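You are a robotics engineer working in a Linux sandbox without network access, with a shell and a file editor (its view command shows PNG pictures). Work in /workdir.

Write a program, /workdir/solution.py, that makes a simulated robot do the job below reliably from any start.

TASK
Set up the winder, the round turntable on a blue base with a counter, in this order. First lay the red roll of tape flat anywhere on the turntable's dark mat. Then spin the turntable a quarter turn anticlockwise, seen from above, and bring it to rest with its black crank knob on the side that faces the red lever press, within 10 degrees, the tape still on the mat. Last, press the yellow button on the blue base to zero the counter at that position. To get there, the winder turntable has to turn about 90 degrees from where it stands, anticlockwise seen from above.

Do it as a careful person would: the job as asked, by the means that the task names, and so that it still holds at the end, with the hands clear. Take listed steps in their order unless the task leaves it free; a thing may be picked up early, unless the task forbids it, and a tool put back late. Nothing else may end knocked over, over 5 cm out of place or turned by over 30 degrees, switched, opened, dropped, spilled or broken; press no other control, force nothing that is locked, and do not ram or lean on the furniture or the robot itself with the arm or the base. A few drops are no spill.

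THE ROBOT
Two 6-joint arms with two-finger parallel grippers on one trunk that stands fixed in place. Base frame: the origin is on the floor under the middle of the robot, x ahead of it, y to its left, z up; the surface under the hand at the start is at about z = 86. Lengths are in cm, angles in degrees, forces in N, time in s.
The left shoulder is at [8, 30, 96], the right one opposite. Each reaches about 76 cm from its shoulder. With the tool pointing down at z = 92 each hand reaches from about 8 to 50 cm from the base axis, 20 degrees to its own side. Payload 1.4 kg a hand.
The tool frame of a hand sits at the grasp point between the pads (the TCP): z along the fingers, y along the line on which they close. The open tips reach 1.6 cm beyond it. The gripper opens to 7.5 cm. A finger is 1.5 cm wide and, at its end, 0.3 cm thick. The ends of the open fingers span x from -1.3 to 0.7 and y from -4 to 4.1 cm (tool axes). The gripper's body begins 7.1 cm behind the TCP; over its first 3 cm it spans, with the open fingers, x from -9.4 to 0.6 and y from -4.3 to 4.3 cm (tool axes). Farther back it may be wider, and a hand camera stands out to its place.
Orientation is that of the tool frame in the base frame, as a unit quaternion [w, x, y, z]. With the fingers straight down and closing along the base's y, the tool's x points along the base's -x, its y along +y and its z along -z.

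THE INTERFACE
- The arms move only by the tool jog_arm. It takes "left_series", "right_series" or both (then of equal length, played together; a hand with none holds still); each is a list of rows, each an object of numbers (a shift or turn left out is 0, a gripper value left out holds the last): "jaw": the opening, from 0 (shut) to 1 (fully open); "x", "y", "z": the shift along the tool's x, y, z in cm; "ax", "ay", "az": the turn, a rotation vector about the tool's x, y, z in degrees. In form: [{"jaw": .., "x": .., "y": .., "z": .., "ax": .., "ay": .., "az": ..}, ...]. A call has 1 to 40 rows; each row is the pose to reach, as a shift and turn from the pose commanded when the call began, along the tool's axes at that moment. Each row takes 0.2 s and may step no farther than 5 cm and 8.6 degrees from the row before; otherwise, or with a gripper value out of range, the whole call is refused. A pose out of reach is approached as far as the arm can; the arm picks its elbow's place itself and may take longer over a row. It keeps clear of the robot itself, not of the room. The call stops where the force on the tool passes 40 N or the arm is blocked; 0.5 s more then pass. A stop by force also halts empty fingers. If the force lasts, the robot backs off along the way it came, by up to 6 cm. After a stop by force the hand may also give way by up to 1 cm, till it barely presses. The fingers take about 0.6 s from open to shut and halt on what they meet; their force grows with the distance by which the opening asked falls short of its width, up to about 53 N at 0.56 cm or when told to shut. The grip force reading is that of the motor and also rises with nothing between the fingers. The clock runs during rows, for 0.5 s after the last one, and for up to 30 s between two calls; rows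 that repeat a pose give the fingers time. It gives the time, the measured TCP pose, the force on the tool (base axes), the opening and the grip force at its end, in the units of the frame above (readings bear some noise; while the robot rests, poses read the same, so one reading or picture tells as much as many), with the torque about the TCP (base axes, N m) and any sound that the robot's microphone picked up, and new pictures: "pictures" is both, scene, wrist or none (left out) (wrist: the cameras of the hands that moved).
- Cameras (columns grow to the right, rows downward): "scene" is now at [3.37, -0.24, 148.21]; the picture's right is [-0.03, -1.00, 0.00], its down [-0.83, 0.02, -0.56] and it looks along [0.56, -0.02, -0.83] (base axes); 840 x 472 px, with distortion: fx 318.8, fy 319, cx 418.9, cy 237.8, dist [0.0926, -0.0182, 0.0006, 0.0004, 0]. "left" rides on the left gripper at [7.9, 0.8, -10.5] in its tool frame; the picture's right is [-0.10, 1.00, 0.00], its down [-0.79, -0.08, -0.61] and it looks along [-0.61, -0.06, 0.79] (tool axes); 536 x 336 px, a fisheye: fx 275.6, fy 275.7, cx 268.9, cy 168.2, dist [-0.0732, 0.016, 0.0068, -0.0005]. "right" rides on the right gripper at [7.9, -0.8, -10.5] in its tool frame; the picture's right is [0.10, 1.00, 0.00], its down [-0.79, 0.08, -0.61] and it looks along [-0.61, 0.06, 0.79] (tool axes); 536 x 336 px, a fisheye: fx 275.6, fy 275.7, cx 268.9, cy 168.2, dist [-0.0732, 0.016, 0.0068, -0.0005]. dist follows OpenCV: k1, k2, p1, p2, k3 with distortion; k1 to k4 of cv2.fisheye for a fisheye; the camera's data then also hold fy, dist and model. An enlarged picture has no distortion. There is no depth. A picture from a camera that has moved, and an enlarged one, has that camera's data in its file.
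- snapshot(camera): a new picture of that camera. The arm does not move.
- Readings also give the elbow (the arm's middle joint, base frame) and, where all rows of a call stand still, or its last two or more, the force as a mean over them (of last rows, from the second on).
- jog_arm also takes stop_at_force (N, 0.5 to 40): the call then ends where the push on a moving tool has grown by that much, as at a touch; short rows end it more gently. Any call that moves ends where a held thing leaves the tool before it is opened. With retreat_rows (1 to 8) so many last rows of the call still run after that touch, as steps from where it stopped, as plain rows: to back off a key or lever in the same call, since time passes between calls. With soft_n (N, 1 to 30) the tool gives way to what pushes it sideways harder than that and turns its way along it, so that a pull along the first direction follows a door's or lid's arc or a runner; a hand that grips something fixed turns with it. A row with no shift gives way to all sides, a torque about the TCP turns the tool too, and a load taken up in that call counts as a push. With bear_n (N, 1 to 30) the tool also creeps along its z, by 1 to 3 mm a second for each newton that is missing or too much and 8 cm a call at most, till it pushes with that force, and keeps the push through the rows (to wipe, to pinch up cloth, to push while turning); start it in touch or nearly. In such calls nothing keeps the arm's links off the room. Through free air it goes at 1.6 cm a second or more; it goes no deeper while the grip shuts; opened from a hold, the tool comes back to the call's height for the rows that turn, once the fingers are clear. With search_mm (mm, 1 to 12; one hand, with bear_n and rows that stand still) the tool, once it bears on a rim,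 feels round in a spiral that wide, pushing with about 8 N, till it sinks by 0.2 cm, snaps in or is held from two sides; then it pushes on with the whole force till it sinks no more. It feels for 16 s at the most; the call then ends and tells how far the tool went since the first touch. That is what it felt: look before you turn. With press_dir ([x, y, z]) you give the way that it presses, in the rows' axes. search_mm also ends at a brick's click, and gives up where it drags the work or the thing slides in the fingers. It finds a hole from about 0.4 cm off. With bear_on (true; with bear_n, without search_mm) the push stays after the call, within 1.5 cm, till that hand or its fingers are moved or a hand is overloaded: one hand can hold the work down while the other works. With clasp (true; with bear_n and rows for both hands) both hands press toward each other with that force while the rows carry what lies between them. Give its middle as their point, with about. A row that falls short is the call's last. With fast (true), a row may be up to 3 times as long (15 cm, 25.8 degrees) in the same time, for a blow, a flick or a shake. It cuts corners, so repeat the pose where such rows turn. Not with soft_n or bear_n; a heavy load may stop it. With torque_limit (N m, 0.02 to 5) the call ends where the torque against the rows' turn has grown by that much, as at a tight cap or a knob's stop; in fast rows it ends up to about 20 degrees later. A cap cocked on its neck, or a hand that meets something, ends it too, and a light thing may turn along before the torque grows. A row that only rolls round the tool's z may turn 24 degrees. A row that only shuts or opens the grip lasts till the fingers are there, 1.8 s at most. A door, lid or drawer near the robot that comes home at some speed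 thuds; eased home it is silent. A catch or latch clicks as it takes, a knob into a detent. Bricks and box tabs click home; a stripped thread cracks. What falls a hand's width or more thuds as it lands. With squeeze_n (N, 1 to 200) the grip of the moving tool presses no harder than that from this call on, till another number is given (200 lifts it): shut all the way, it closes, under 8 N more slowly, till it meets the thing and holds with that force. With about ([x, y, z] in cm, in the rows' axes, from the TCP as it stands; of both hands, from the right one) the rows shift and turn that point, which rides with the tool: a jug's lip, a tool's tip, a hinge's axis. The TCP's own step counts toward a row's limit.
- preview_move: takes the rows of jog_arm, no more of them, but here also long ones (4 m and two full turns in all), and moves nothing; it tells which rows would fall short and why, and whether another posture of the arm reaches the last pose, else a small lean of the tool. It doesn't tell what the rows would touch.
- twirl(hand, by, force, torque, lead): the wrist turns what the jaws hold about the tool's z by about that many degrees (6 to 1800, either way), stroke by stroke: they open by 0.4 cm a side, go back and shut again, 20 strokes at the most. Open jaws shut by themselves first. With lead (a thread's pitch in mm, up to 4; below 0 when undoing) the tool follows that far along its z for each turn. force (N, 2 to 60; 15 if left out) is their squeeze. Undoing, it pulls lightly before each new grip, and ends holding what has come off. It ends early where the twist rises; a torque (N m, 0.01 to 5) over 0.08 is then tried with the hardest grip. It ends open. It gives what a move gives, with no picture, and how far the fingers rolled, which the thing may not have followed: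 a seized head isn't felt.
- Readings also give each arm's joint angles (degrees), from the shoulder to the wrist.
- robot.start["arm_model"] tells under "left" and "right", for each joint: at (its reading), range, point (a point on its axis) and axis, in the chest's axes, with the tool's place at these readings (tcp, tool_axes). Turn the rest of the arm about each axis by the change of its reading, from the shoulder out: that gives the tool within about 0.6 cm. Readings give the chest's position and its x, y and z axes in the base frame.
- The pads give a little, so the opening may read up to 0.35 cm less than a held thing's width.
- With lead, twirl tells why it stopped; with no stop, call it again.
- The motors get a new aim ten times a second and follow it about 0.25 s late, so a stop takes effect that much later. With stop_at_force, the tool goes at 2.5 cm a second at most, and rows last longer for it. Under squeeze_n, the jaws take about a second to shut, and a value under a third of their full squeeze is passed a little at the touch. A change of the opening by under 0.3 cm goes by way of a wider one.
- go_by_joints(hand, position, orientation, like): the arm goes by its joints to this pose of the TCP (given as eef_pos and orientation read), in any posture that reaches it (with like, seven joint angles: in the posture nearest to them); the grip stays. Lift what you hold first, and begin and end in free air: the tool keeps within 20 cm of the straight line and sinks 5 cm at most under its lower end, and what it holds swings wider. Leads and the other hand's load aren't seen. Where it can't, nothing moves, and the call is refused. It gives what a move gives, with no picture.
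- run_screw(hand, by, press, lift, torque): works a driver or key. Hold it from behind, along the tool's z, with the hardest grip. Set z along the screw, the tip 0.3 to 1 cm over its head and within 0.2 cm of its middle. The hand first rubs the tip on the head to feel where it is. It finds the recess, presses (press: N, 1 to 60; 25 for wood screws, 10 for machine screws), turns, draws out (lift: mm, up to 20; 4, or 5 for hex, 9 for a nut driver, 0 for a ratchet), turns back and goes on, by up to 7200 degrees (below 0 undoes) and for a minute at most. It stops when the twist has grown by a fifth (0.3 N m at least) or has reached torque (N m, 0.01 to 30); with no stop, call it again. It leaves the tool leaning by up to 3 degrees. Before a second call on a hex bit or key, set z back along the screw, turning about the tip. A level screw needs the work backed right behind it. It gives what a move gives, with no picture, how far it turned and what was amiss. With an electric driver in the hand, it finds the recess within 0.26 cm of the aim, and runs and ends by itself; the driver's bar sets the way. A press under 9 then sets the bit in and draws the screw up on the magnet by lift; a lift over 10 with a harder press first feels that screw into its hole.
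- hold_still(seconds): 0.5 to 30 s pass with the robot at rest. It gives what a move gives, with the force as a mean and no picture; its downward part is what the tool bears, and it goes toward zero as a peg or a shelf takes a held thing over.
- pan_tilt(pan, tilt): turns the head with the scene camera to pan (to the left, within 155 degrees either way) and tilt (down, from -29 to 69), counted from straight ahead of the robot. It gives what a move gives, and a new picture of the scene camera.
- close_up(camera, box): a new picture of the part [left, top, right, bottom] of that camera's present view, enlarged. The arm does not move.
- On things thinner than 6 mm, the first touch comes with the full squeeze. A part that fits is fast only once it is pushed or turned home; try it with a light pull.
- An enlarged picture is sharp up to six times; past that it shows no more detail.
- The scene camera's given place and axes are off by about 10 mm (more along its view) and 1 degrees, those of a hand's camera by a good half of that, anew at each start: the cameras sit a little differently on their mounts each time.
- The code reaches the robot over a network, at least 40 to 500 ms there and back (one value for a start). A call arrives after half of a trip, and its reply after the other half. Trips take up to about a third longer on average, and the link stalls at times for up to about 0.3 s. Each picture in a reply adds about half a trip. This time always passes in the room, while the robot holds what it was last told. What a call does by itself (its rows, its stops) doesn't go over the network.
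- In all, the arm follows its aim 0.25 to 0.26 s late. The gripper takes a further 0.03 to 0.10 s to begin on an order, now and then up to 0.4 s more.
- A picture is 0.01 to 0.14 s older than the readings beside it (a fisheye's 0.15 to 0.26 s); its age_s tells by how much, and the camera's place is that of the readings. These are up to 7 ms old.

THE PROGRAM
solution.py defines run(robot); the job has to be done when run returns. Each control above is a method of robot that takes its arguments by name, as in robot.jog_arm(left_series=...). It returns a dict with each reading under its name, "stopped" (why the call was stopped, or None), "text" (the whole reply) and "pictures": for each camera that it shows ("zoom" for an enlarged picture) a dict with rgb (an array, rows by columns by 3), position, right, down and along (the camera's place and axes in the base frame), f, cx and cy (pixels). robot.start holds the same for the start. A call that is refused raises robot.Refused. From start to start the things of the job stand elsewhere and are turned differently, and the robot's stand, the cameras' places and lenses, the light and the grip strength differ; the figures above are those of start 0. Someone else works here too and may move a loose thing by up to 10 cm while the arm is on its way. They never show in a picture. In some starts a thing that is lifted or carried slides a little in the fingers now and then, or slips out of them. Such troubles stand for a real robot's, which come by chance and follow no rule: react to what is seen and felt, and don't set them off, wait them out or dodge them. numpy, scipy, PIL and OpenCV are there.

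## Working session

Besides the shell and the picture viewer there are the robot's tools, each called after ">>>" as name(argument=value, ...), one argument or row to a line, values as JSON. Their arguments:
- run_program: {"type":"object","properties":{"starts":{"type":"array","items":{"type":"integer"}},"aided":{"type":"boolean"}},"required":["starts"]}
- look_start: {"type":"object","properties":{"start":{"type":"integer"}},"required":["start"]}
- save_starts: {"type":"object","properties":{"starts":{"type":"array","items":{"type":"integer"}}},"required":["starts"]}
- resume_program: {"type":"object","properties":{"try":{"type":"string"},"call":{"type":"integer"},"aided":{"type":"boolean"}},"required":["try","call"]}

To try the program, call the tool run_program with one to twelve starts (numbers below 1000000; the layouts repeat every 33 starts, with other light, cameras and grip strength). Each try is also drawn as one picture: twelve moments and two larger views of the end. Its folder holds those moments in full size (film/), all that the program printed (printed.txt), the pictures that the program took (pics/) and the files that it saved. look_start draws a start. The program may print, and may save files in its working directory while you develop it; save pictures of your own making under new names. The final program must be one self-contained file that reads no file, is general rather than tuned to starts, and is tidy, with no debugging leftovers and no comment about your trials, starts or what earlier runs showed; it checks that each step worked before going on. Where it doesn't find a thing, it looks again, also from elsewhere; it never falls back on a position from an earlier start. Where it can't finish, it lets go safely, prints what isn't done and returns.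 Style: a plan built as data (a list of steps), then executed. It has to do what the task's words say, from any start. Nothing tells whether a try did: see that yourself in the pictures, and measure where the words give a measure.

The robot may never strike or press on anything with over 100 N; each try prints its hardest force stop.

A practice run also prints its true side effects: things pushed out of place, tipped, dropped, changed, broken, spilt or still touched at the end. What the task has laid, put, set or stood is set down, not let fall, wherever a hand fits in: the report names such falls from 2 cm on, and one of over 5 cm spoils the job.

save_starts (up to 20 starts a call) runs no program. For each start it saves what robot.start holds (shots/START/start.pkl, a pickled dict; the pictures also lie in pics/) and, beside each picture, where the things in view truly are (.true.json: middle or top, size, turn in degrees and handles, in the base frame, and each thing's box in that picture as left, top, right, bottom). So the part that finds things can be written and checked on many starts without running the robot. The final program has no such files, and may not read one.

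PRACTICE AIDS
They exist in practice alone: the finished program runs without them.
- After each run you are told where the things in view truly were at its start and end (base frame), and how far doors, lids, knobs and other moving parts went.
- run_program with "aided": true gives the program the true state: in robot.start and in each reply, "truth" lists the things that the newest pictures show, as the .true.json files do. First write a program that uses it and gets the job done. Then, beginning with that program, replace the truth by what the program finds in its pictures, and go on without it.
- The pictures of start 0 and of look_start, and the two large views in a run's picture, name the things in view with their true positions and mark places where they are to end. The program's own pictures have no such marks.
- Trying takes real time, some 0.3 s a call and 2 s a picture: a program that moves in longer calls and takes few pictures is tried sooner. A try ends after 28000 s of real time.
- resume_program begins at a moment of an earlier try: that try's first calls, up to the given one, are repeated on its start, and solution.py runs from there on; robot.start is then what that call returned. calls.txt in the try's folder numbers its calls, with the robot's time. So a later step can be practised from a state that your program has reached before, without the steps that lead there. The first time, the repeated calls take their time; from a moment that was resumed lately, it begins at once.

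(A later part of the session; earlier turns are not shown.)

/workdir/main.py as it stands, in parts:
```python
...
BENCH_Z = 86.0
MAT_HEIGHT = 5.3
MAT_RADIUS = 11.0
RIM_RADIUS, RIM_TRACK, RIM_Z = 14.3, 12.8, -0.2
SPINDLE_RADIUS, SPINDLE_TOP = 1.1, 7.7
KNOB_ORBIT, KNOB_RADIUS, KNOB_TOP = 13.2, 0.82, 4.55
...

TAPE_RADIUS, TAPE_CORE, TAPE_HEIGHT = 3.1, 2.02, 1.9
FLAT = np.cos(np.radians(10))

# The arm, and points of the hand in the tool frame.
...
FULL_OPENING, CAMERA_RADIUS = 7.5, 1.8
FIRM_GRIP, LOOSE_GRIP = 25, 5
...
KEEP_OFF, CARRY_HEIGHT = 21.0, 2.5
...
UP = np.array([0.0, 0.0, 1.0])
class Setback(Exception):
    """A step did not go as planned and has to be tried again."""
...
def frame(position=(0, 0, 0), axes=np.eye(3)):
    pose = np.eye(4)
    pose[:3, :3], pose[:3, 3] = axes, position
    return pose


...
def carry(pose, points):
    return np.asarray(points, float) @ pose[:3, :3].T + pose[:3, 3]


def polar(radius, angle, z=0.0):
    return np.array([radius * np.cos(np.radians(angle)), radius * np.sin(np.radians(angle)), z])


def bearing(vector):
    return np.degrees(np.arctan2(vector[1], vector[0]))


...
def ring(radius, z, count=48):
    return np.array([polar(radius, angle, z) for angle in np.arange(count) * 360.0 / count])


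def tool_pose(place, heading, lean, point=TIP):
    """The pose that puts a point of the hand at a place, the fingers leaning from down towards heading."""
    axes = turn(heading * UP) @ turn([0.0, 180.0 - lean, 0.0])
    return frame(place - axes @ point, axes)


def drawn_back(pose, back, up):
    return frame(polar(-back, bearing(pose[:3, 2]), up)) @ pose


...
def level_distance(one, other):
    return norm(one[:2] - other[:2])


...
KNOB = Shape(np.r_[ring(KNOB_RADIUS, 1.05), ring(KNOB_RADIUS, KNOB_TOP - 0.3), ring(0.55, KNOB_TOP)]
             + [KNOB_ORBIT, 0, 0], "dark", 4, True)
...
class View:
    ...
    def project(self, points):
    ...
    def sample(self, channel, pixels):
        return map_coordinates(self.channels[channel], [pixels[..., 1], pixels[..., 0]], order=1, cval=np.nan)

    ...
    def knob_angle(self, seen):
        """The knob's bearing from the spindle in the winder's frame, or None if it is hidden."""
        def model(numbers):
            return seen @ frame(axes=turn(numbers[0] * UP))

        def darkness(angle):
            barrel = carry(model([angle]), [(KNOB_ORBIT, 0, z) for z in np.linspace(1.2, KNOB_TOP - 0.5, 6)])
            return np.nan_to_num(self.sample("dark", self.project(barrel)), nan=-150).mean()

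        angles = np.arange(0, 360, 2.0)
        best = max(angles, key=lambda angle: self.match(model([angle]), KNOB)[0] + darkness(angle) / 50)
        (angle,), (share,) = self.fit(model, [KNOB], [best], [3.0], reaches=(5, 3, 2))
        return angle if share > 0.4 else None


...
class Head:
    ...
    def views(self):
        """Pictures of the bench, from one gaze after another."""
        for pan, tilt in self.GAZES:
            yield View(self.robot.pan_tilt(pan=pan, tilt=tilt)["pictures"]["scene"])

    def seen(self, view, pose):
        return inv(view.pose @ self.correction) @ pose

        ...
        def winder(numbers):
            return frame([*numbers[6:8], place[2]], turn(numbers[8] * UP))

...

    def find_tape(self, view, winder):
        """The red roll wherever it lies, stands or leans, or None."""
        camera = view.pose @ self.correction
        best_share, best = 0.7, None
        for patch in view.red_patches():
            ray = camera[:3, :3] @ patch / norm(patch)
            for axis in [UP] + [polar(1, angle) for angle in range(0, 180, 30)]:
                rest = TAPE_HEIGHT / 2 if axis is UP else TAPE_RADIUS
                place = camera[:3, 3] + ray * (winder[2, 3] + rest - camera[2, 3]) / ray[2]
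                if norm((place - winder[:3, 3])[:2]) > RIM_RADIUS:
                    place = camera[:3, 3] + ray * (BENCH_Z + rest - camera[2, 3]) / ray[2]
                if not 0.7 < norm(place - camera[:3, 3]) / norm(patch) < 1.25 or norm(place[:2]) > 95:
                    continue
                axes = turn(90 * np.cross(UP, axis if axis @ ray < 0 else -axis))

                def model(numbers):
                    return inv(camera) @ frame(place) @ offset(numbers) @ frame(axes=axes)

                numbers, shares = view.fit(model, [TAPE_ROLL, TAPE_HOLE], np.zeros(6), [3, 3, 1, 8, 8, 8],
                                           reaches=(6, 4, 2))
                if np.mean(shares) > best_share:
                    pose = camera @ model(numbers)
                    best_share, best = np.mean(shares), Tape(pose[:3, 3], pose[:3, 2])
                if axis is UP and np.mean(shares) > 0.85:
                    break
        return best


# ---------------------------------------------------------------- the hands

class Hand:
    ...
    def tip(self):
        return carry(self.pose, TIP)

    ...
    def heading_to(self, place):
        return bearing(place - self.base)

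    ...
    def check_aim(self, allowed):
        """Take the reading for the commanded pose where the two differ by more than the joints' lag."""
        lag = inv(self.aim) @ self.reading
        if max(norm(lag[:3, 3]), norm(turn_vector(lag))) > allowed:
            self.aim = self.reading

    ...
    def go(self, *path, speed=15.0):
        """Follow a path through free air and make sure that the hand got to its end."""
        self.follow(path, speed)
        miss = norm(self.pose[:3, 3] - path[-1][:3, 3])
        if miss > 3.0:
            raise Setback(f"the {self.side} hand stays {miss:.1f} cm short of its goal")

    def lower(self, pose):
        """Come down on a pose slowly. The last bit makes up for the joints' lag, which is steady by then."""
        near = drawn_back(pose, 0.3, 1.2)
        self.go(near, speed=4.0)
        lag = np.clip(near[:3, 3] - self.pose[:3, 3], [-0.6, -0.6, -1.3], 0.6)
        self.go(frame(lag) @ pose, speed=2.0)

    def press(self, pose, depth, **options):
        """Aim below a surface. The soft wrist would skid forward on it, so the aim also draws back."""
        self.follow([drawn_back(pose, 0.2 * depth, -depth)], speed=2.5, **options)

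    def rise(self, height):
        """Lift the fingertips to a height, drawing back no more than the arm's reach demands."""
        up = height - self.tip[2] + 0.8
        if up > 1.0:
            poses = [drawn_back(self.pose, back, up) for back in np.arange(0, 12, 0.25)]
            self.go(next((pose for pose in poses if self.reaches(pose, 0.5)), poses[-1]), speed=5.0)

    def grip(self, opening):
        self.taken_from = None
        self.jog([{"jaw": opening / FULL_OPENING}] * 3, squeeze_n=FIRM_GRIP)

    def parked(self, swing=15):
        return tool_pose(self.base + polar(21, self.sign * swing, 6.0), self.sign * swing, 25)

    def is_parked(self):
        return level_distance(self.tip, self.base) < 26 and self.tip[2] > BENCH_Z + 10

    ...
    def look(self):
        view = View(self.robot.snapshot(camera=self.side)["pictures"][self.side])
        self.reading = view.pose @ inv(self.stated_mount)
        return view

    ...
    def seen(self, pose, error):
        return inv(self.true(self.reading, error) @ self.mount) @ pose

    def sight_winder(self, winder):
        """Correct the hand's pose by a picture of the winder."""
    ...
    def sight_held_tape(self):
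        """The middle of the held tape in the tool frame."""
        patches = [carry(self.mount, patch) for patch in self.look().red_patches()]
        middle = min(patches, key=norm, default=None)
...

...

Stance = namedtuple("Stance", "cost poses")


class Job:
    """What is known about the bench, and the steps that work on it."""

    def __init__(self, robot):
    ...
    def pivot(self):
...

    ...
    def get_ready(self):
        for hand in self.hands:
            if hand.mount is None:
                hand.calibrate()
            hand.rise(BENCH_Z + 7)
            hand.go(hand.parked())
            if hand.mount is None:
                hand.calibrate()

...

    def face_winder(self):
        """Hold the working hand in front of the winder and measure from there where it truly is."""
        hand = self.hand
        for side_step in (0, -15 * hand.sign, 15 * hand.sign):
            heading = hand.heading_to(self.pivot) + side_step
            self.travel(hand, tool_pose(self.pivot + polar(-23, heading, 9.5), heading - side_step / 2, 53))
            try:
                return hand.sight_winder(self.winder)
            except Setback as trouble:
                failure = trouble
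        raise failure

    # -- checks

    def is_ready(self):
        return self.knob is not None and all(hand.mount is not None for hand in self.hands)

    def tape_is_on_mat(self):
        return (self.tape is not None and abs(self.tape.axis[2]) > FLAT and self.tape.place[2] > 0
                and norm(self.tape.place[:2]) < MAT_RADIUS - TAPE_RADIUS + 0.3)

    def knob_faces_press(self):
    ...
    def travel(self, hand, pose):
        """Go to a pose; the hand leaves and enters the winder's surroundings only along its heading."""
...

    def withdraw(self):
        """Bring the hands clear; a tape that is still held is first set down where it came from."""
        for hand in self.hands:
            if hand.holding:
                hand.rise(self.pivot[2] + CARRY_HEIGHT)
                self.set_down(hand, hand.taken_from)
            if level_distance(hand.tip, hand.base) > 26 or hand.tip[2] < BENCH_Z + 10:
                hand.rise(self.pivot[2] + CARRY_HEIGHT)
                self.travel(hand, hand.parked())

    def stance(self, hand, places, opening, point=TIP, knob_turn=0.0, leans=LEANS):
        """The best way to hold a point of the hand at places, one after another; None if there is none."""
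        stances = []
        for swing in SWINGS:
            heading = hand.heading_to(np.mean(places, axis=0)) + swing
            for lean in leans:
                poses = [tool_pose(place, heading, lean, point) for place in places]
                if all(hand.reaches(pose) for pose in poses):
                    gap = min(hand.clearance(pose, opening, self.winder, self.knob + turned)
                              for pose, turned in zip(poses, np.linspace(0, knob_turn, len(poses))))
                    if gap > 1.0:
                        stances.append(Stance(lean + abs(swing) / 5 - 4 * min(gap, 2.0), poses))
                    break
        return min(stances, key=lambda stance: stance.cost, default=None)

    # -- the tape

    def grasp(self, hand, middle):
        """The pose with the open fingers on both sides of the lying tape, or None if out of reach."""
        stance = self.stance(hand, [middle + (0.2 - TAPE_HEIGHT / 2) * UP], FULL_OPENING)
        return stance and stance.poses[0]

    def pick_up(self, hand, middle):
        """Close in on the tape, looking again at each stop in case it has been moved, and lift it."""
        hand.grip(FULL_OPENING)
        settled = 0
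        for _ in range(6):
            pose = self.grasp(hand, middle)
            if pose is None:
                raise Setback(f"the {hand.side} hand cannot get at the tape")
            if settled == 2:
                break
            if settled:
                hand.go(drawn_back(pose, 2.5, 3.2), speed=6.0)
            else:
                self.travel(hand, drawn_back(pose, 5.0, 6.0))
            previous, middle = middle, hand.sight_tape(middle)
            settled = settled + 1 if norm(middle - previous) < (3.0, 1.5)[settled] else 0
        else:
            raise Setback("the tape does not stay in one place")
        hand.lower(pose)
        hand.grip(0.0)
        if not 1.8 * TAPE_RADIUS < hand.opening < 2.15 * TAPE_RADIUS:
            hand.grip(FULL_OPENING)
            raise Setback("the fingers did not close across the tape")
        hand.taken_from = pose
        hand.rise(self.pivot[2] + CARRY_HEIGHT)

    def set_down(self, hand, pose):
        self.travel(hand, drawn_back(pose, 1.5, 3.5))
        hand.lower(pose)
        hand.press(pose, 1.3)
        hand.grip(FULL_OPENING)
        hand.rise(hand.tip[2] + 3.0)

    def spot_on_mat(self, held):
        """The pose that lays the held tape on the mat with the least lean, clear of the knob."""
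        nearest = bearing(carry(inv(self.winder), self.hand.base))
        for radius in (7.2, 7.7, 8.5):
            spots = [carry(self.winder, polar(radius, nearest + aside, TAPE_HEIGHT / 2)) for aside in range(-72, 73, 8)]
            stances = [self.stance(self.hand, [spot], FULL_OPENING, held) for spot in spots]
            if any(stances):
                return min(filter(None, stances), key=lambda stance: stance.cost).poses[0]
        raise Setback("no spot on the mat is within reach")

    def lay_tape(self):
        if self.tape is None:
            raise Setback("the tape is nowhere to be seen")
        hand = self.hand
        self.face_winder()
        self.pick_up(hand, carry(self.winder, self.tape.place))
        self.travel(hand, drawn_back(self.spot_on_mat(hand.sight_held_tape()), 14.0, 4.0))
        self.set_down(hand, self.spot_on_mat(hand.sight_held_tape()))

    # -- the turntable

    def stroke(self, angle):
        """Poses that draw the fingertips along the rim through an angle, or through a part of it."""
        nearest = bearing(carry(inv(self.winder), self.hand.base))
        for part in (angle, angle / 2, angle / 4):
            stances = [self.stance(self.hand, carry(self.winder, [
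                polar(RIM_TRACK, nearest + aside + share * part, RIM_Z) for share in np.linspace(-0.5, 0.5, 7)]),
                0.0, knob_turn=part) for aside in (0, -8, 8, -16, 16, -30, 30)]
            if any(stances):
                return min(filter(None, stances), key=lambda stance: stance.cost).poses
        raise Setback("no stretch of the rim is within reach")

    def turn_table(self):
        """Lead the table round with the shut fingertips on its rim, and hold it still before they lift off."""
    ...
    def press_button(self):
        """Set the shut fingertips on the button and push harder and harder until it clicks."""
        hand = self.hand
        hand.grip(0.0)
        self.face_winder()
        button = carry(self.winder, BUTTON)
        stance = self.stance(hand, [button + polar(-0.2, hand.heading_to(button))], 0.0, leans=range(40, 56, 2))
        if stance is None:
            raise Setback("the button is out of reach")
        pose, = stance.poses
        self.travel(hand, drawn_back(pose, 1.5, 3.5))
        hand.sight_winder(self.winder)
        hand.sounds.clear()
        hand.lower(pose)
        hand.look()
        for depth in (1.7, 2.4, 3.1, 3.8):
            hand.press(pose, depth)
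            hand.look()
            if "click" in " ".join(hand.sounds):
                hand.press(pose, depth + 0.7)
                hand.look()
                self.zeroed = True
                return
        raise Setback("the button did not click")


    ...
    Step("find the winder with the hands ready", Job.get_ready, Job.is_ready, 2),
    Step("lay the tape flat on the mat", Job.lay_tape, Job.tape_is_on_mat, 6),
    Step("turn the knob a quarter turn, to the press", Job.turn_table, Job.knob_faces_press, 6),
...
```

```bash
cd /workdir && python3 - <<'EOF'
s=open('main.py').read()
def rep(a,b,n=1):
    global s
    assert s.count(a)==n,(a,s.count(a))
    s=s.replace(a,b)

# head: bare place
rep('''    def find_tape(self, view, winder):''','''    def barest(self, places):
        """Of places on the bench, the one whose surroundings look the most even."""
        view = next(self.views())
        disc = np.concatenate([ring(radius, -TAPE_HEIGHT / 2) for radius in np.arange(1, 8.0)])

        def clutter(place):
            return np.nan_to_num(view.sample("dark", view.project(carry(self.seen(view, frame(place)), disc)))).std()

        return min(places, key=clutter)

    def find_tape(self, view, winder):''')

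rep('''            hand.go(hand.parked())
            if hand.mount is None:''','''            hand.go(hand.parked())
            if hand.mount is None:''')

a=s.index('    def face_winder(self)'); b=s.index('    # -- checks')
s=s[:a]+'''    def face_winder(self, hand):
        """Hold a hand in front of the winder and measure from there where it truly is."""
        distance = max(24.0, level_distance(self.pivot, hand.base) - 57.0)
        for side_step, lean in ((0, 46), (-10, 40), (10, 52)):
            heading = hand.heading_to(self.pivot) + side_step * hand.sign
            self.travel(hand, tool_pose(self.pivot + polar(-distance, heading, 8.5), heading, lean))
            try:
                return hand.sight_winder(self.winder)
            except Setback as trouble:
                failure = trouble
        raise failure

'''+s[b:]
rep('''    def tape_is_on_mat(self):
        return (self.tape is not None and abs(self.tape.axis[2]) > FLAT and self.tape.place[2] > 0
                and norm(self.tape.place[:2]) < MAT_RADIUS - TAPE_RADIUS + 0.3)
''','''    def tape_lies_within(self, radius):
        return (self.tape is not None and abs(self.tape.axis[2]) > FLAT and self.tape.place[2] > 0
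                and norm(self.tape.place[:2]) < radius)

    def tape_is_on_mat(self):
        return self.tape_lies_within(MAT_RADIUS - TAPE_RADIUS + 0.2)
''')

a=s.index('    def withdraw(self)'); b=s.index('    def stance(self')
s=s[:a]+'''    def withdraw(self):
        """Bring the hands clear, higher up if they meet something; a held tape first goes back to its place."""
        for height, hand in product((CARRY_HEIGHT, KNOB_TOP + 2, SPINDLE_TOP + 2), self.hands):
            try:
                if hand.holding:
                    hand.rise(self.pivot[2] + height)
                    self.set_down(hand, hand.taken_from)
                if not hand.is_parked():
                    hand.rise(self.pivot[2] + height)
                    self.travel(hand, hand.parked())
                    hand.check_aim(1.5)
            except Setback as trouble:
                print(f"While withdrawing: {trouble}.")

'''+s[b:]

a=s.index('    def grasp(self'); b=s.index('    def pick_up(self')
s=s[:a]+'''    def grasp(self, hand, middle):
        """The pose with the open fingers on both sides of the lying tape, or None if out of reach."""
        underside = middle - TAPE_HEIGHT / 2 * UP
        misread = max(BENCH_Z - underside[2], 0.0) * UP
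        stance = self.stance(hand, [underside + misread + 0.2 * UP], FULL_OPENING)
        return stance and frame(-misread) @ stance.poses[0]

'''+s[b:]

a=s.index('    def set_down(self'); b=s.index('    # -- the turntable')
s=s[:a]+'''    def set_down(self, hand, pose):
        """Lower the tape until it touches, and let it settle flat in a loose grip before letting go."""
        self.travel(hand, drawn_back(pose, 1.5, 3.5))
        hand.lower(pose)
        hand.press(pose, 1.0, squeeze_n=LOOSE_GRIP)
        hand.grip(FULL_OPENING)
        hand.rise(hand.tip[2] + 3.0)

    def spot_on_mat(self, held):
        """The pose that lays the held tape on the mat, beside the knob, as far in as the arm can reach."""
        nearest = bearing(carry(inv(self.winder), self.hand.base))
        for radius in (TAPE_ORBIT, 7.8, 8.6, 9.4, 10.2):
            spots = [polar(radius, nearest + aside, TAPE_HEIGHT / 2) for aside in range(-72, 73, 6)]
            stance = best(self.stance(self.hand, [spot], FULL_OPENING, held) for spot in carry(self.winder, spots))
            if stance:
                return stance.poses[0]
        raise Setback("no spot on the mat is within reach")

    def carry_to_mat(self, middle):
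        hand = self.hand
        self.pick_up(hand, middle)
        self.travel(hand, drawn_back(self.spot_on_mat(hand.sight_held_tape()), 14.0, 3.5))
        self.set_down(hand, self.spot_on_mat(hand.sight_held_tape()))

    def pass_over(self, middle):
        """Have the other hand bring the tape to a bare place in front of the winder."""
        helper, = (hand for hand in self.hands if hand is not self.hand)
        self.withdraw()
        places = carry(self.winder, list(product((-28, -32, -36), range(-12, 13, 4), [TAPE_HEIGHT / 2 - MAT_HEIGHT])))
        place = self.head.barest([place for place in places
                                  if all(level_distance(place, hand.base) < 60 for hand in self.hands)] or places)
        self.face_winder(helper)
        self.pick_up(helper, middle)
        stance = self.stance(helper, [place], FULL_OPENING, helper.sight_held_tape())
        if stance is None:
            raise Setback("there is no place to pass the tape over")
        self.set_down(helper, stance.poses[0])

    def push_in(self, middle):
        """Slide a tape that overhangs the mat's edge inwards with the shut fingertips."""
        hand = self.hand
        way = level_distance(middle, self.pivot) - TAPE_ORBIT
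        inward = bearing(self.pivot - middle)
        stance = best(self.stance(hand, [middle + polar(along - TAPE_RADIUS - 0.4, inward + aside, 0.6 - TAPE_HEIGHT / 2)
                                         for along in (-1.5, way)], 0.0) for aside in (0, -20, 20))
        if stance is None:
            raise Setback("the tape's outer side is out of reach")
        start, end = stance.poses
        hand.grip(0.0)
        self.travel(hand, drawn_back(start, 1.5, 3.5))
        lag = hand.lower(start)
        hand.go(frame(lag) @ end, speed=2.0)
        hand.go(frame(lag) @ start, speed=4.0)

    def lay_tape(self):
        if self.tape is None:
            raise Setback("the tape is nowhere to be seen")
        self.face_winder(self.hand)
        middle = carry(self.winder, self.tape.place)
        if self.tape_lies_within(RIM_RADIUS):
            self.push_in(middle)
        elif self.grasp(self.hand, middle) is None:
            self.pass_over(middle)
        else:
            self.carry_to_mat(middle)

'''+s[b:]
rep('''        self.go(frame(lag) @ pose, speed=2.0)
''','''        self.go(frame(lag) @ pose, speed=2.0)
        return lag
''')
rep('''TAPE_RADIUS, TAPE_CORE, TAPE_HEIGHT = 3.1, 2.02, 1.9
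''','''TAPE_RADIUS, TAPE_CORE, TAPE_HEIGHT = 3.1, 2.02, 1.9
TAPE_ORBIT = 7.2
''')
rep('''Stance = namedtuple("Stance", "cost poses")
''','''Stance = namedtuple("Stance", "cost poses")


def best(stances):
    return min(filter(None, stances), key=lambda stance: stance.cost, default=None)
''')
rep('''        return min(stances, key=lambda stance: stance.cost, default=None)

    # -- the tape''','''        return best(stances)

    # -- the tape''')
rep('''            stances = [self.stance(self.hand, carry(self.winder, [
                polar(RIM_TRACK, nearest + aside + share * part, RIM_Z) for share in np.linspace(-0.5, 0.5, 7)]),
                0.0, knob_turn=part) for aside in (0, -8, 8, -16, 16, -30, 30)]
            if any(stances):
                return min(filter(None, stances), key=lambda stance: stance.cost).poses
''','''            arcs = [[polar(RIM_TRACK, nearest + aside + share * part, RIM_Z) for share in np.linspace(-0.5, 0.5, 7)]
                    for aside in (0, -8, 8, -16, 16, -30, 30)]
            stance = best(self.stance(self.hand, arc, 0.0, knob_turn=part) for arc in carry(self.winder, arcs))
            if stance:
                return stance.poses
''')
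rep('self.face_winder()\n','self.face_winder(hand)\n',2)
rep('''        best_share, best = 0.7, None''','''        best_share, tape = 0.7, None''')
rep('''best_share, best = np.mean(shares), Tape''','''best_share, tape = np.mean(shares), Tape''')
rep('''                    break
        return best

''','''                    break
        return tape

''')
rep('''        best = max(angles, key''','''        rough = max(angles, key''')
rep('''[KNOB], [best], [3.0]''','''[KNOB], [rough], [3.0]''')
rep('''        hand.lower(pose)
        hand.look()
''','''        hand.lower(pose)
''')
rep('''            hand.press(pose, depth)
            hand.look()
''','''            hand.press(pose, depth)
''')
rep('''depth + 0.7)
                hand.look()
''','''depth + 0.7)
''')
rep('Job.tape_is_on_mat, 6)','Job.tape_is_on_mat, 8)')
open('main.py','w').write(s)
EOF
python3 t12.py | cut -c1-100 | sed -n 6,20p; cat main.py devtail.py > solution.py
```

```text
(77, -7) 0 0 spot r 7.2 at 234 head 14 (arm 18) lean 56 gap 1.1 | stroke 153..243 head 18 lean 50 0.
(77, -7) -2 -6 spot r 7.2 at 234 head 24 (arm 18) lean 64 gap 2.0 | stroke 153..243 head 18 lean 56 
(77, -7) 2 6 spot r 7.2 at 234 head 14 (arm 18) lean 50 gap 1.7 | stroke 153..243 head 18 lean 46 0.
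(77, -7) -3 -6 spot r 7.2 at 234 head 24 (arm 18) lean 66 gap 2.0 | stroke 153..243 head 18 lean 58 
(77, -7) -2 0 spot r 7.2 at 234 head 24 (arm 18) lean 62 gap 2.0 | stroke 153..243 head 18 lean 54 0
(82, -12) 0 0 spot r 7.2 at 235 head 20 (arm 13) lean 68 gap 1.6 | stroke 148..238 head 13 lean 58 0
(82, -12) -2 -6 spot r 8.6 at 223 head 20 (arm 13) lean 68 gap 1.4 | stroke 148..238 head 13 lean 64
(82, -12) 2 6 spot r 7.2 at 235 head 20 (arm 13) lean 60 gap 1.6 | stroke 148..238 head 13 lean 52 0
(82, -12) -3 -6 spot r 9.4 at 217 head 20 (arm 13) lean 68 gap 1.3 | stroke 148..238 head 13 lean 66
(82, -12) -2 0 spot r 8.6 at 223 head 20 (arm 13) lean 68 gap 1.4 | stroke 148..238 head 13 lean 62 
(82, -17) 0 0 spot r 7.2 at 238 head 15 (arm 10) lean 66 gap 1.3 | stroke 145..235 head 10 lean 56 0
(82, -17) -2 -6 spot r 8.6 at 226 head 16 (arm 10) lean 68 gap 1.1 | stroke 145..235 head 10 lean 62
(82, -17) 2 6 spot r 7.2 at 238 head 5 (arm 10) lean 58 gap 1.0 | stroke 145..235 head 10 lean 50 0.
(82, -17) -3 -6 spot r 8.6 at 226 head 16 (arm 10) lean 70 gap 1.1 | stroke 145..235 head 10 lean 64
(82, -17) -2 0 spot r 7.8 at 232 head 16 (arm 10) lean 70 gap 1.1 | stroke 145..235 head 10 lean 60 
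```

>>> run_program(
  starts=[25,4,0,5,15,2],
)

```text
start 25: the program ran to its end; ended at 285 s after 131 calls; force stops 0; side effects: none; picture: runs/012_start25/film.png
truly, at the start (base frame, cm): insulating tape middle [57.5, -24.0, 86.9], turned -130.0 degrees; winder mat top [82.0, -17.0, 91.3], turned -90.0 degrees; winder turntable middle [81.8, -17.0, 91.0], turned to 0.0 degrees (shut 0.0, open 360.0); counter reset button middle [65.9, -20.5, 89.7], slid to -0.0 (shut 0.0, open 0.3); black cut heat-shrink sleeve middle [61.7, 40.5, 86.4]; red cut heat-shrink sleeve middle [64.0, 38.5, 86.4]; blue cut heat-shrink sleeve middle [66.3, 36.5, 86.4]; test splice middle [62.7, -46.7, 86.8], turned -94.0 degrees; red cut wire middle [62.3, 10.5, 86.2]; black cut wire middle [63.2, 9.8, 86.2]; yellow cut wire middle [64.1, 9.1, 86.2]; cut length of spiral wrap middle [67.9, 10.5, 86.3]; press ram middle [71.5, -47.0, 101.5], slid to -0.0 (shut 0.0, open 3.8); test splice middle [62.7, -61.7, 86.8], turned -89.0 degrees; spiral wrap tail middle [59.5, 69.8, 88.3]
truly, at the end (base frame, cm): insulating tape middle [87.9, -22.2, 92.3], turned -28.0 degrees; winder mat top [82.0, -17.0, 91.3], turned -4.0 degrees; winder turntable middle [82.0, -17.2, 91.0], turned to 86.2 degrees (shut 0.0, open 360.0); counter reset button middle [65.9, -20.5, 89.7], slid to -0.0 (shut 0.0, open 0.3); test splice middle [62.7, -46.7, 86.8], turned -94.0 degrees; black cut heat-shrink sleeve middle [61.7, 40.5, 86.4]; red cut heat-shrink sleeve middle [64.0, 38.5, 86.4]; blue cut heat-shrink sleeve middle [66.3, 36.5, 86.4]; press ram middle [71.5, -47.0, 101.5], slid to -0.0 (shut 0.0, open 3.8)
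truly, parts that move: winder turntable turns from 0 (shut) to 360 (open) degrees: 0 at the start, -18.8 to 86.2 on the way, 86.2 at the end; counter reset button slides from 0 (shut) to 3 (open) mm: -0 at the start, -0 to 2.8 on the way, -0 at the end; press ram slides from 0 (shut) to 38 (open) mm: -0 at the start, -0 to -0 on the way, -0 at the end; press lever turns from 0 (shut) to 70 (open) degrees: -0 at the start, -0 to -0 on the way, -0 at the end
While trying to lay the tape flat on the mat: the right hand stays 3.1 cm short of its goal.
While trying to lay the tape flat on the mat: the right hand stays 3.2 cm short of its goal.
While trying to press the yellow button: the button did not click.
Done.

start 4: the program ran to its end; ended at 169 s after 80 calls; force stops 0; side effects: none; picture: runs/012_start4/film.png
truly, at the start (base frame, cm): insulating tape middle [47.0, -3.1, 86.9], turned 66.0 degrees; winder mat top [82.0, -12.0, 91.3], turned -90.0 degrees; winder turntable middle [81.8, -12.0, 91.0], turned to 0.0 degrees (shut 0.0, open 360.0); counter reset button middle [65.9, -15.5, 89.7], slid to -0.0 (shut 0.0, open 0.3); test splice middle [62.7, -34.3, 86.8], turned -94.0 degrees; black cut heat-shrink sleeve middle [61.7, 45.5, 86.4]; red cut wire middle [62.3, 15.5, 86.2]; red cut heat-shrink sleeve middle [64.0, 43.5, 86.4]; black cut wire middle [63.2, 14.8, 86.2]; blue cut heat-shrink sleeve middle [66.3, 41.5, 86.4]; yellow cut wire middle [64.1, 14.1, 86.2]; test splice middle [62.7, -49.3, 86.8], turned -89.0 degrees; cut length of spiral wrap middle [67.9, 15.5, 86.3]; press ram middle [71.5, -42.0, 101.5], slid to -0.0 (shut 0.0, open 3.8); blue tubing reel middle [79.5, 13.0, 87.4], turned -90.0 degrees;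 press lever middle [71.8, -45.6, 114.0], turned to -0.0 degrees (shut 0.0, open 70.0)
truly, at the end (base frame, cm): insulating tape middle [86.7, -17.8, 92.3], turned 146.0 degrees; winder mat top [82.0, -12.0, 91.3], turned -4.0 degrees; winder turntable middle [82.0, -12.2, 91.0], turned to 85.9 degrees (shut 0.0, open 360.0); counter reset button middle [65.9, -15.5, 89.7], slid to -0.0 (shut 0.0, open 0.3); test splice middle [62.7, -34.3, 86.8], turned -94.0 degrees; black cut heat-shrink sleeve middle [61.7, 45.5, 86.4]; test splice middle [62.7, -49.3, 86.8], turned -89.0 degrees; red cut heat-shrink sleeve middle [64.0, 43.5, 86.4]; blue cut heat-shrink sleeve middle [66.3, 41.5, 86.4]
truly, parts that move: winder turntable turns from 0 (shut) to 360 (open) degrees: 0 at the start, -3.9 to 85.9 on the way, 85.9 at the end; counter reset button slides from 0 (shut) to 3 (open) mm: -0 at the start, -0 to 3 on the way, -0 at the end; press ram slides from 0 (shut) to 38 (open) mm: -0 at the start, -0 to -0 on the way, -0 at the end; press lever turns from 0 (shut) to 70 (open) degrees: -0 at the start, -0 to -0 on the way, -0 at the end
Done.

start 0: the program ran to its end; ended at 113 s after 56 calls; force stops 0; side effects: none; picture: runs/012_start0/film.png
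truly, at the start (base frame, cm): insulating tape middle [48.4, 14.9, 86.9], turned -145.0 degrees; winder mat top [77.0, -17.0, 91.3], turned -90.0 degrees; winder turntable middle [76.8, -17.0, 91.0], turned to 0.0 degrees (shut 0.0, open 360.0); counter reset button middle [60.9, -20.5, 89.7], slid to -0.0 (shut 0.0, open 0.3); test splice middle [57.7, -31.9, 86.8], turned -94.0 degrees; red cut heat-shrink sleeve middle [59.0, 38.5, 86.4]; blue cut heat-shrink sleeve middle [61.3, 36.5, 86.4]; test splice middle [57.7, -46.9, 86.8], turned -89.0 degrees; red cut wire middle [57.3, 10.5, 86.2]; black cut wire middle [58.2, 9.8, 86.2]; yellow cut wire middle [59.1, 9.1, 86.2]; cut length of spiral wrap middle [62.9, 10.5, 86.3]; press ram middle [66.5, -47.0, 101.5], slid to -0.0 (shut 0.0, open 3.8); blue tubing reel middle [74.5, 8.0, 87.4], turned -90.0 degrees; press lever middle [66.8, -50.6, 114.0], turned to -0.0 degrees (shut 0.0, open 70.0); spiral wrap tail middle [54.5, 69.8, 88.3]
truly, at the end (base frame, cm): insulating tape middle [82.2, -22.6, 92.3], turned -103.0 degrees; winder mat top [77.0, -17.0, 91.3], turned -3.0 degrees; winder turntable middle [77.0, -17.2, 91.0], turned to 86.5 degrees (shut 0.0, open 360.0); counter reset button middle [60.9, -20.5, 89.7], slid to -0.0 (shut 0.0, open 0.3); test splice middle [57.7, -31.9, 86.8], turned -94.0 degrees; black cut heat-shrink sleeve middle [56.7, 40.5, 86.4]; test splice middle [57.7, -46.9, 86.8], turned -89.0 degrees; red cut heat-shrink sleeve middle [59.0, 38.5, 86.4]; blue cut heat-shrink sleeve middle [61.3, 36.5, 86.4]; press ram middle [66.5, -47.0, 101.5], slid to -0.0 (shut 0.0, open 3.8); press lever middle [66.8, -50.6, 114.0], turned to -0.0 degrees (shut 0.0, open 70.0);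 red cut wire middle [57.3, 10.5, 86.2]; black cut wire middle [58.2, 9.8, 86.2]
truly, parts that move: winder turntable turns from 0 (shut) to 360 (open) degrees: 0 at the start, -4.1 to 86.8 on the way, 86.5 at the end; counter reset button slides from 0 (shut) to 3 (open) mm: -0 at the start, -0 to 3 on the way, -0 at the end; press ram slides from 0 (shut) to 38 (open) mm: -0 at the start, -0 to -0 on the way, -0 at the end; press lever turns from 0 (shut) to 70 (open) degrees: -0 at the start, -0 to -0 on the way, -0 at the end
Done.

start 5: the program ran to its end; ended at 137 s after 56 calls; force stops 0; side effects: none; picture: runs/012_start5/film.png
truly, at the start (base frame, cm): insulating tape middle [51.5, 14.4, 86.9], turned 157.0 degrees; winder mat top [77.0, -17.0, 91.3], turned -90.0 degrees; winder turntable middle [76.8, -17.0, 91.0], turned to 0.0 degrees (shut 0.0, open 360.0); counter reset button middle [60.9, -20.5, 89.7], slid to -0.0 (shut 0.0, open 0.3); test splice middle [57.7, -31.5, 86.8], turned -94.0 degrees; black cut heat-shrink sleeve middle [56.7, 40.5, 86.4]; red cut heat-shrink sleeve middle [59.0, 38.5, 86.4]; blue cut heat-shrink sleeve middle [61.3, 36.5, 86.4]; test splice middle [57.7, -46.5, 86.8], turned -89.0 degrees; red cut wire middle [57.3, 10.5, 86.2]; black cut wire middle [58.2, 9.8, 86.2]; yellow cut wire middle [59.1, 9.1, 86.2]; cut length of spiral wrap middle [62.9, 10.5, 86.3]; press ram middle [66.5, -47.0, 101.5], slid to -0.0 (shut 0.0, open 3.8); blue tubing reel middle [74.5, 8.0, 87.4], turned -90.0 degrees; press lever middle [66.8, -50.6, 114.0], turned to -0.0 degrees (shut 0.0, open 70.0)
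truly, at the end (base frame, cm): insulating tape middle [82.2, -21.8, 92.3], turned -159.0 degrees; winder mat top [77.0, -17.0, 91.3], turned -4.0 degrees; winder turntable middle [77.0, -17.2, 91.0], turned to 86.2 degrees (shut 0.0, open 360.0); counter reset button middle [60.9, -20.5, 89.7], slid to -0.0 (shut 0.0, open 0.3); test splice middle [57.7, -31.5, 86.8], turned -94.0 degrees; black cut heat-shrink sleeve middle [56.7, 40.5, 86.4]; test splice middle [57.7, -46.5, 86.8], turned -89.0 degrees; red cut heat-shrink sleeve middle [59.0, 38.5, 86.4]; blue cut heat-shrink sleeve middle [61.3, 36.5, 86.4]; press ram middle [66.5, -47.0, 101.5], slid to -0.0 (shut 0.0, open 3.8); press lever middle [66.8, -50.6, 114.0], turned to -0.0 degrees (shut 0.0, open 70.0); red cut wire middle [57.3, 10.5, 86.2]
truly, parts that move: winder turntable turns from 0 (shut) to 360 (open) degrees: 0 at the start, -1.4 to 86.4 on the way, 86.2 at the end; counter reset button slides from 0 (shut) to 3 (open) mm: -0 at the start, -0 to 3 on the way, -0 at the end; press ram slides from 0 (shut) to 38 (open) mm: -0 at the start, -0 to -0 on the way, -0 at the end; press lever turns from 0 (shut) to 70 (open) degrees: -0 at the start, -0 to -0 on the way, -0 at the end
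Done.

start 15: the program ran to its end; ended at 141 s after 68 calls; force stops 0; side effects: none; picture: runs/012_start15/film.png
truly, at the start (base frame, cm): insulating tape middle [54.9, 12.2, 86.9], turned 109.0 degrees; winder mat top [77.0, 13.0, 91.3], turned -90.0 degrees; winder turntable middle [76.8, 13.0, 91.0], turned to 0.0 degrees (shut 0.0, open 360.0); counter reset button middle [60.9, 9.5, 89.7], slid to -0.0 (shut 0.0, open 0.3); test splice middle [57.7, -36.9, 86.8], turned -89.0 degrees; test splice middle [57.7, -21.9, 86.8], turned -94.0 degrees; red cut wire middle [57.3, 40.5, 86.2]; black cut wire middle [58.2, 39.8, 86.2]; yellow cut wire middle [59.1, 39.1, 86.2]; cut length of spiral wrap middle [62.9, 40.5, 86.3]; press ram middle [66.5, -17.0, 101.5], slid to -0.0 (shut 0.0, open 3.8); blue tubing reel middle [74.5, 38.0, 87.4], turned -90.0 degrees; press lever middle [66.8, -20.6, 114.0], turned to -0.0 degrees (shut 0.0, open 70.0); blue cut heat-shrink sleeve middle [61.3, 66.5, 86.4]; red cut heat-shrink sleeve middle [59.0, 68.5, 86.4]; black cut heat-shrink sleeve middle [56.7, 70.5, 86.4]
truly, at the end (base frame, cm): insulating tape middle [72.4, 8.8, 92.3], turned -145.0 degrees; winder mat top [77.0, 13.0, 91.3], turned 2.0 degrees; winder turntable middle [77.0, 12.8, 91.0], turned to 91.9 degrees (shut 0.0, open 360.0); counter reset button middle [60.9, 9.5, 89.7], slid to -0.0 (shut 0.0, open 0.3); red cut wire middle [57.3, 40.5, 86.2]; test splice middle [57.7, -36.9, 86.8], turned -89.0 degrees; black cut wire middle [58.2, 39.8, 86.2]; yellow cut wire middle [59.1, 39.1, 86.2]; test splice middle [57.7, -21.9, 86.8], turned -94.0 degrees; cut length of spiral wrap middle [62.9, 40.5, 86.3];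 press ram middle [66.5, -17.0, 101.5], slid to -0.0 (shut 0.0, open 3.8); press lever middle [66.8, -20.6, 114.0], turned to -0.0 degrees (shut 0.0, open 70.0)
truly, parts that move: winder turntable turns from 0 (shut) to 360 (open) degrees: 0 at the start, -6.1 to 91.9 on the way, 91.9 at the end; counter reset button slides from 0 (shut) to 3 (open) mm: -0 at the start, -0 to 3 on the way, -0 at the end; press ram slides from 0 (shut) to 38 (open) mm: -0 at the start, -0 to -0 on the way, -0 at the end; press lever turns from 0 (shut) to 70 (open) degrees: -0 at the start, -0 to -0 on the way, -0 at the end; oven tray slides from 0 (shut) to 165 (open) mm: 0 at the start, 0 to 0 on the way, 0 at the end
Done.

start 2: the program ran to its end; ended at 125 s after 56 calls; force stops 0; side effects: none; picture: runs/012_start2/film.png
truly, at the start (base frame, cm): insulating tape middle [53.6, 7.8, 86.9], turned 92.0 degrees; winder mat top [82.0, -12.0, 91.3], turned -90.0 degrees; winder turntable middle [81.8, -12.0, 91.0], turned to 0.0 degrees (shut 0.0, open 360.0); counter reset button middle [65.9, -15.5, 89.7], slid to -0.0 (shut 0.0, open 0.3); test splice middle [52.4, -30.0, 86.8], turned -94.0 degrees; test splice middle [52.4, -45.0, 86.8], turned -89.0 degrees; red cut wire middle [62.3, 15.5, 86.2]; black cut heat-shrink sleeve middle [61.7, 45.5, 86.4]; black cut wire middle [63.2, 14.8, 86.2]; red cut heat-shrink sleeve middle [64.0, 43.5, 86.4]; yellow cut wire middle [64.1, 14.1, 86.2]; blue cut heat-shrink sleeve middle [66.3, 41.5, 86.4]; cut length of spiral wrap middle [67.9, 15.5, 86.3]; press ram middle [71.5, -42.0, 101.5], slid to -0.0 (shut 0.0, open 3.8); blue tubing reel middle [79.5, 13.0, 87.4], turned -90.0 degrees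; press lever middle [71.8, -45.6, 114.0], turned to -0.0 degrees (shut 0.0, open 70.0)
truly, at the end (base frame, cm): insulating tape middle [87.4, -16.7, 92.3], turned 153.0 degrees; winder mat top [82.0, -12.0, 91.3], turned -2.0 degrees; winder turntable middle [82.0, -12.2, 91.0], turned to 88.2 degrees (shut 0.0, open 360.0); counter reset button middle [65.9, -15.5, 89.7], slid to -0.0 (shut 0.0, open 0.3); test splice middle [52.4, -30.0, 86.8], turned -94.0 degrees; test splice middle [52.4, -45.0, 86.8], turned -89.0 degrees; black cut heat-shrink sleeve middle [61.7, 45.5, 86.4]; red cut heat-shrink sleeve middle [64.0, 43.5, 86.4]; blue cut heat-shrink sleeve middle [66.3, 41.5, 86.4]
truly, parts that move: winder turntable turns from 0 (shut) to 360 (open) degrees: 0 at the start, -3.4 to 88.4 on the way, 88.2 at the end; counter reset button slides from 0 (shut) to 3 (open) mm: -0 at the start, -0 to 3 on the way, -0 at the end; press ram slides from 0 (shut) to 38 (open) mm: -0 at the start, -0 to -0 on the way, -0 at the end; press lever turns from 0 (shut) to 70 (open) degrees: -0 at the start, -0 to -0 on the way, -0 at the end
Done.
```

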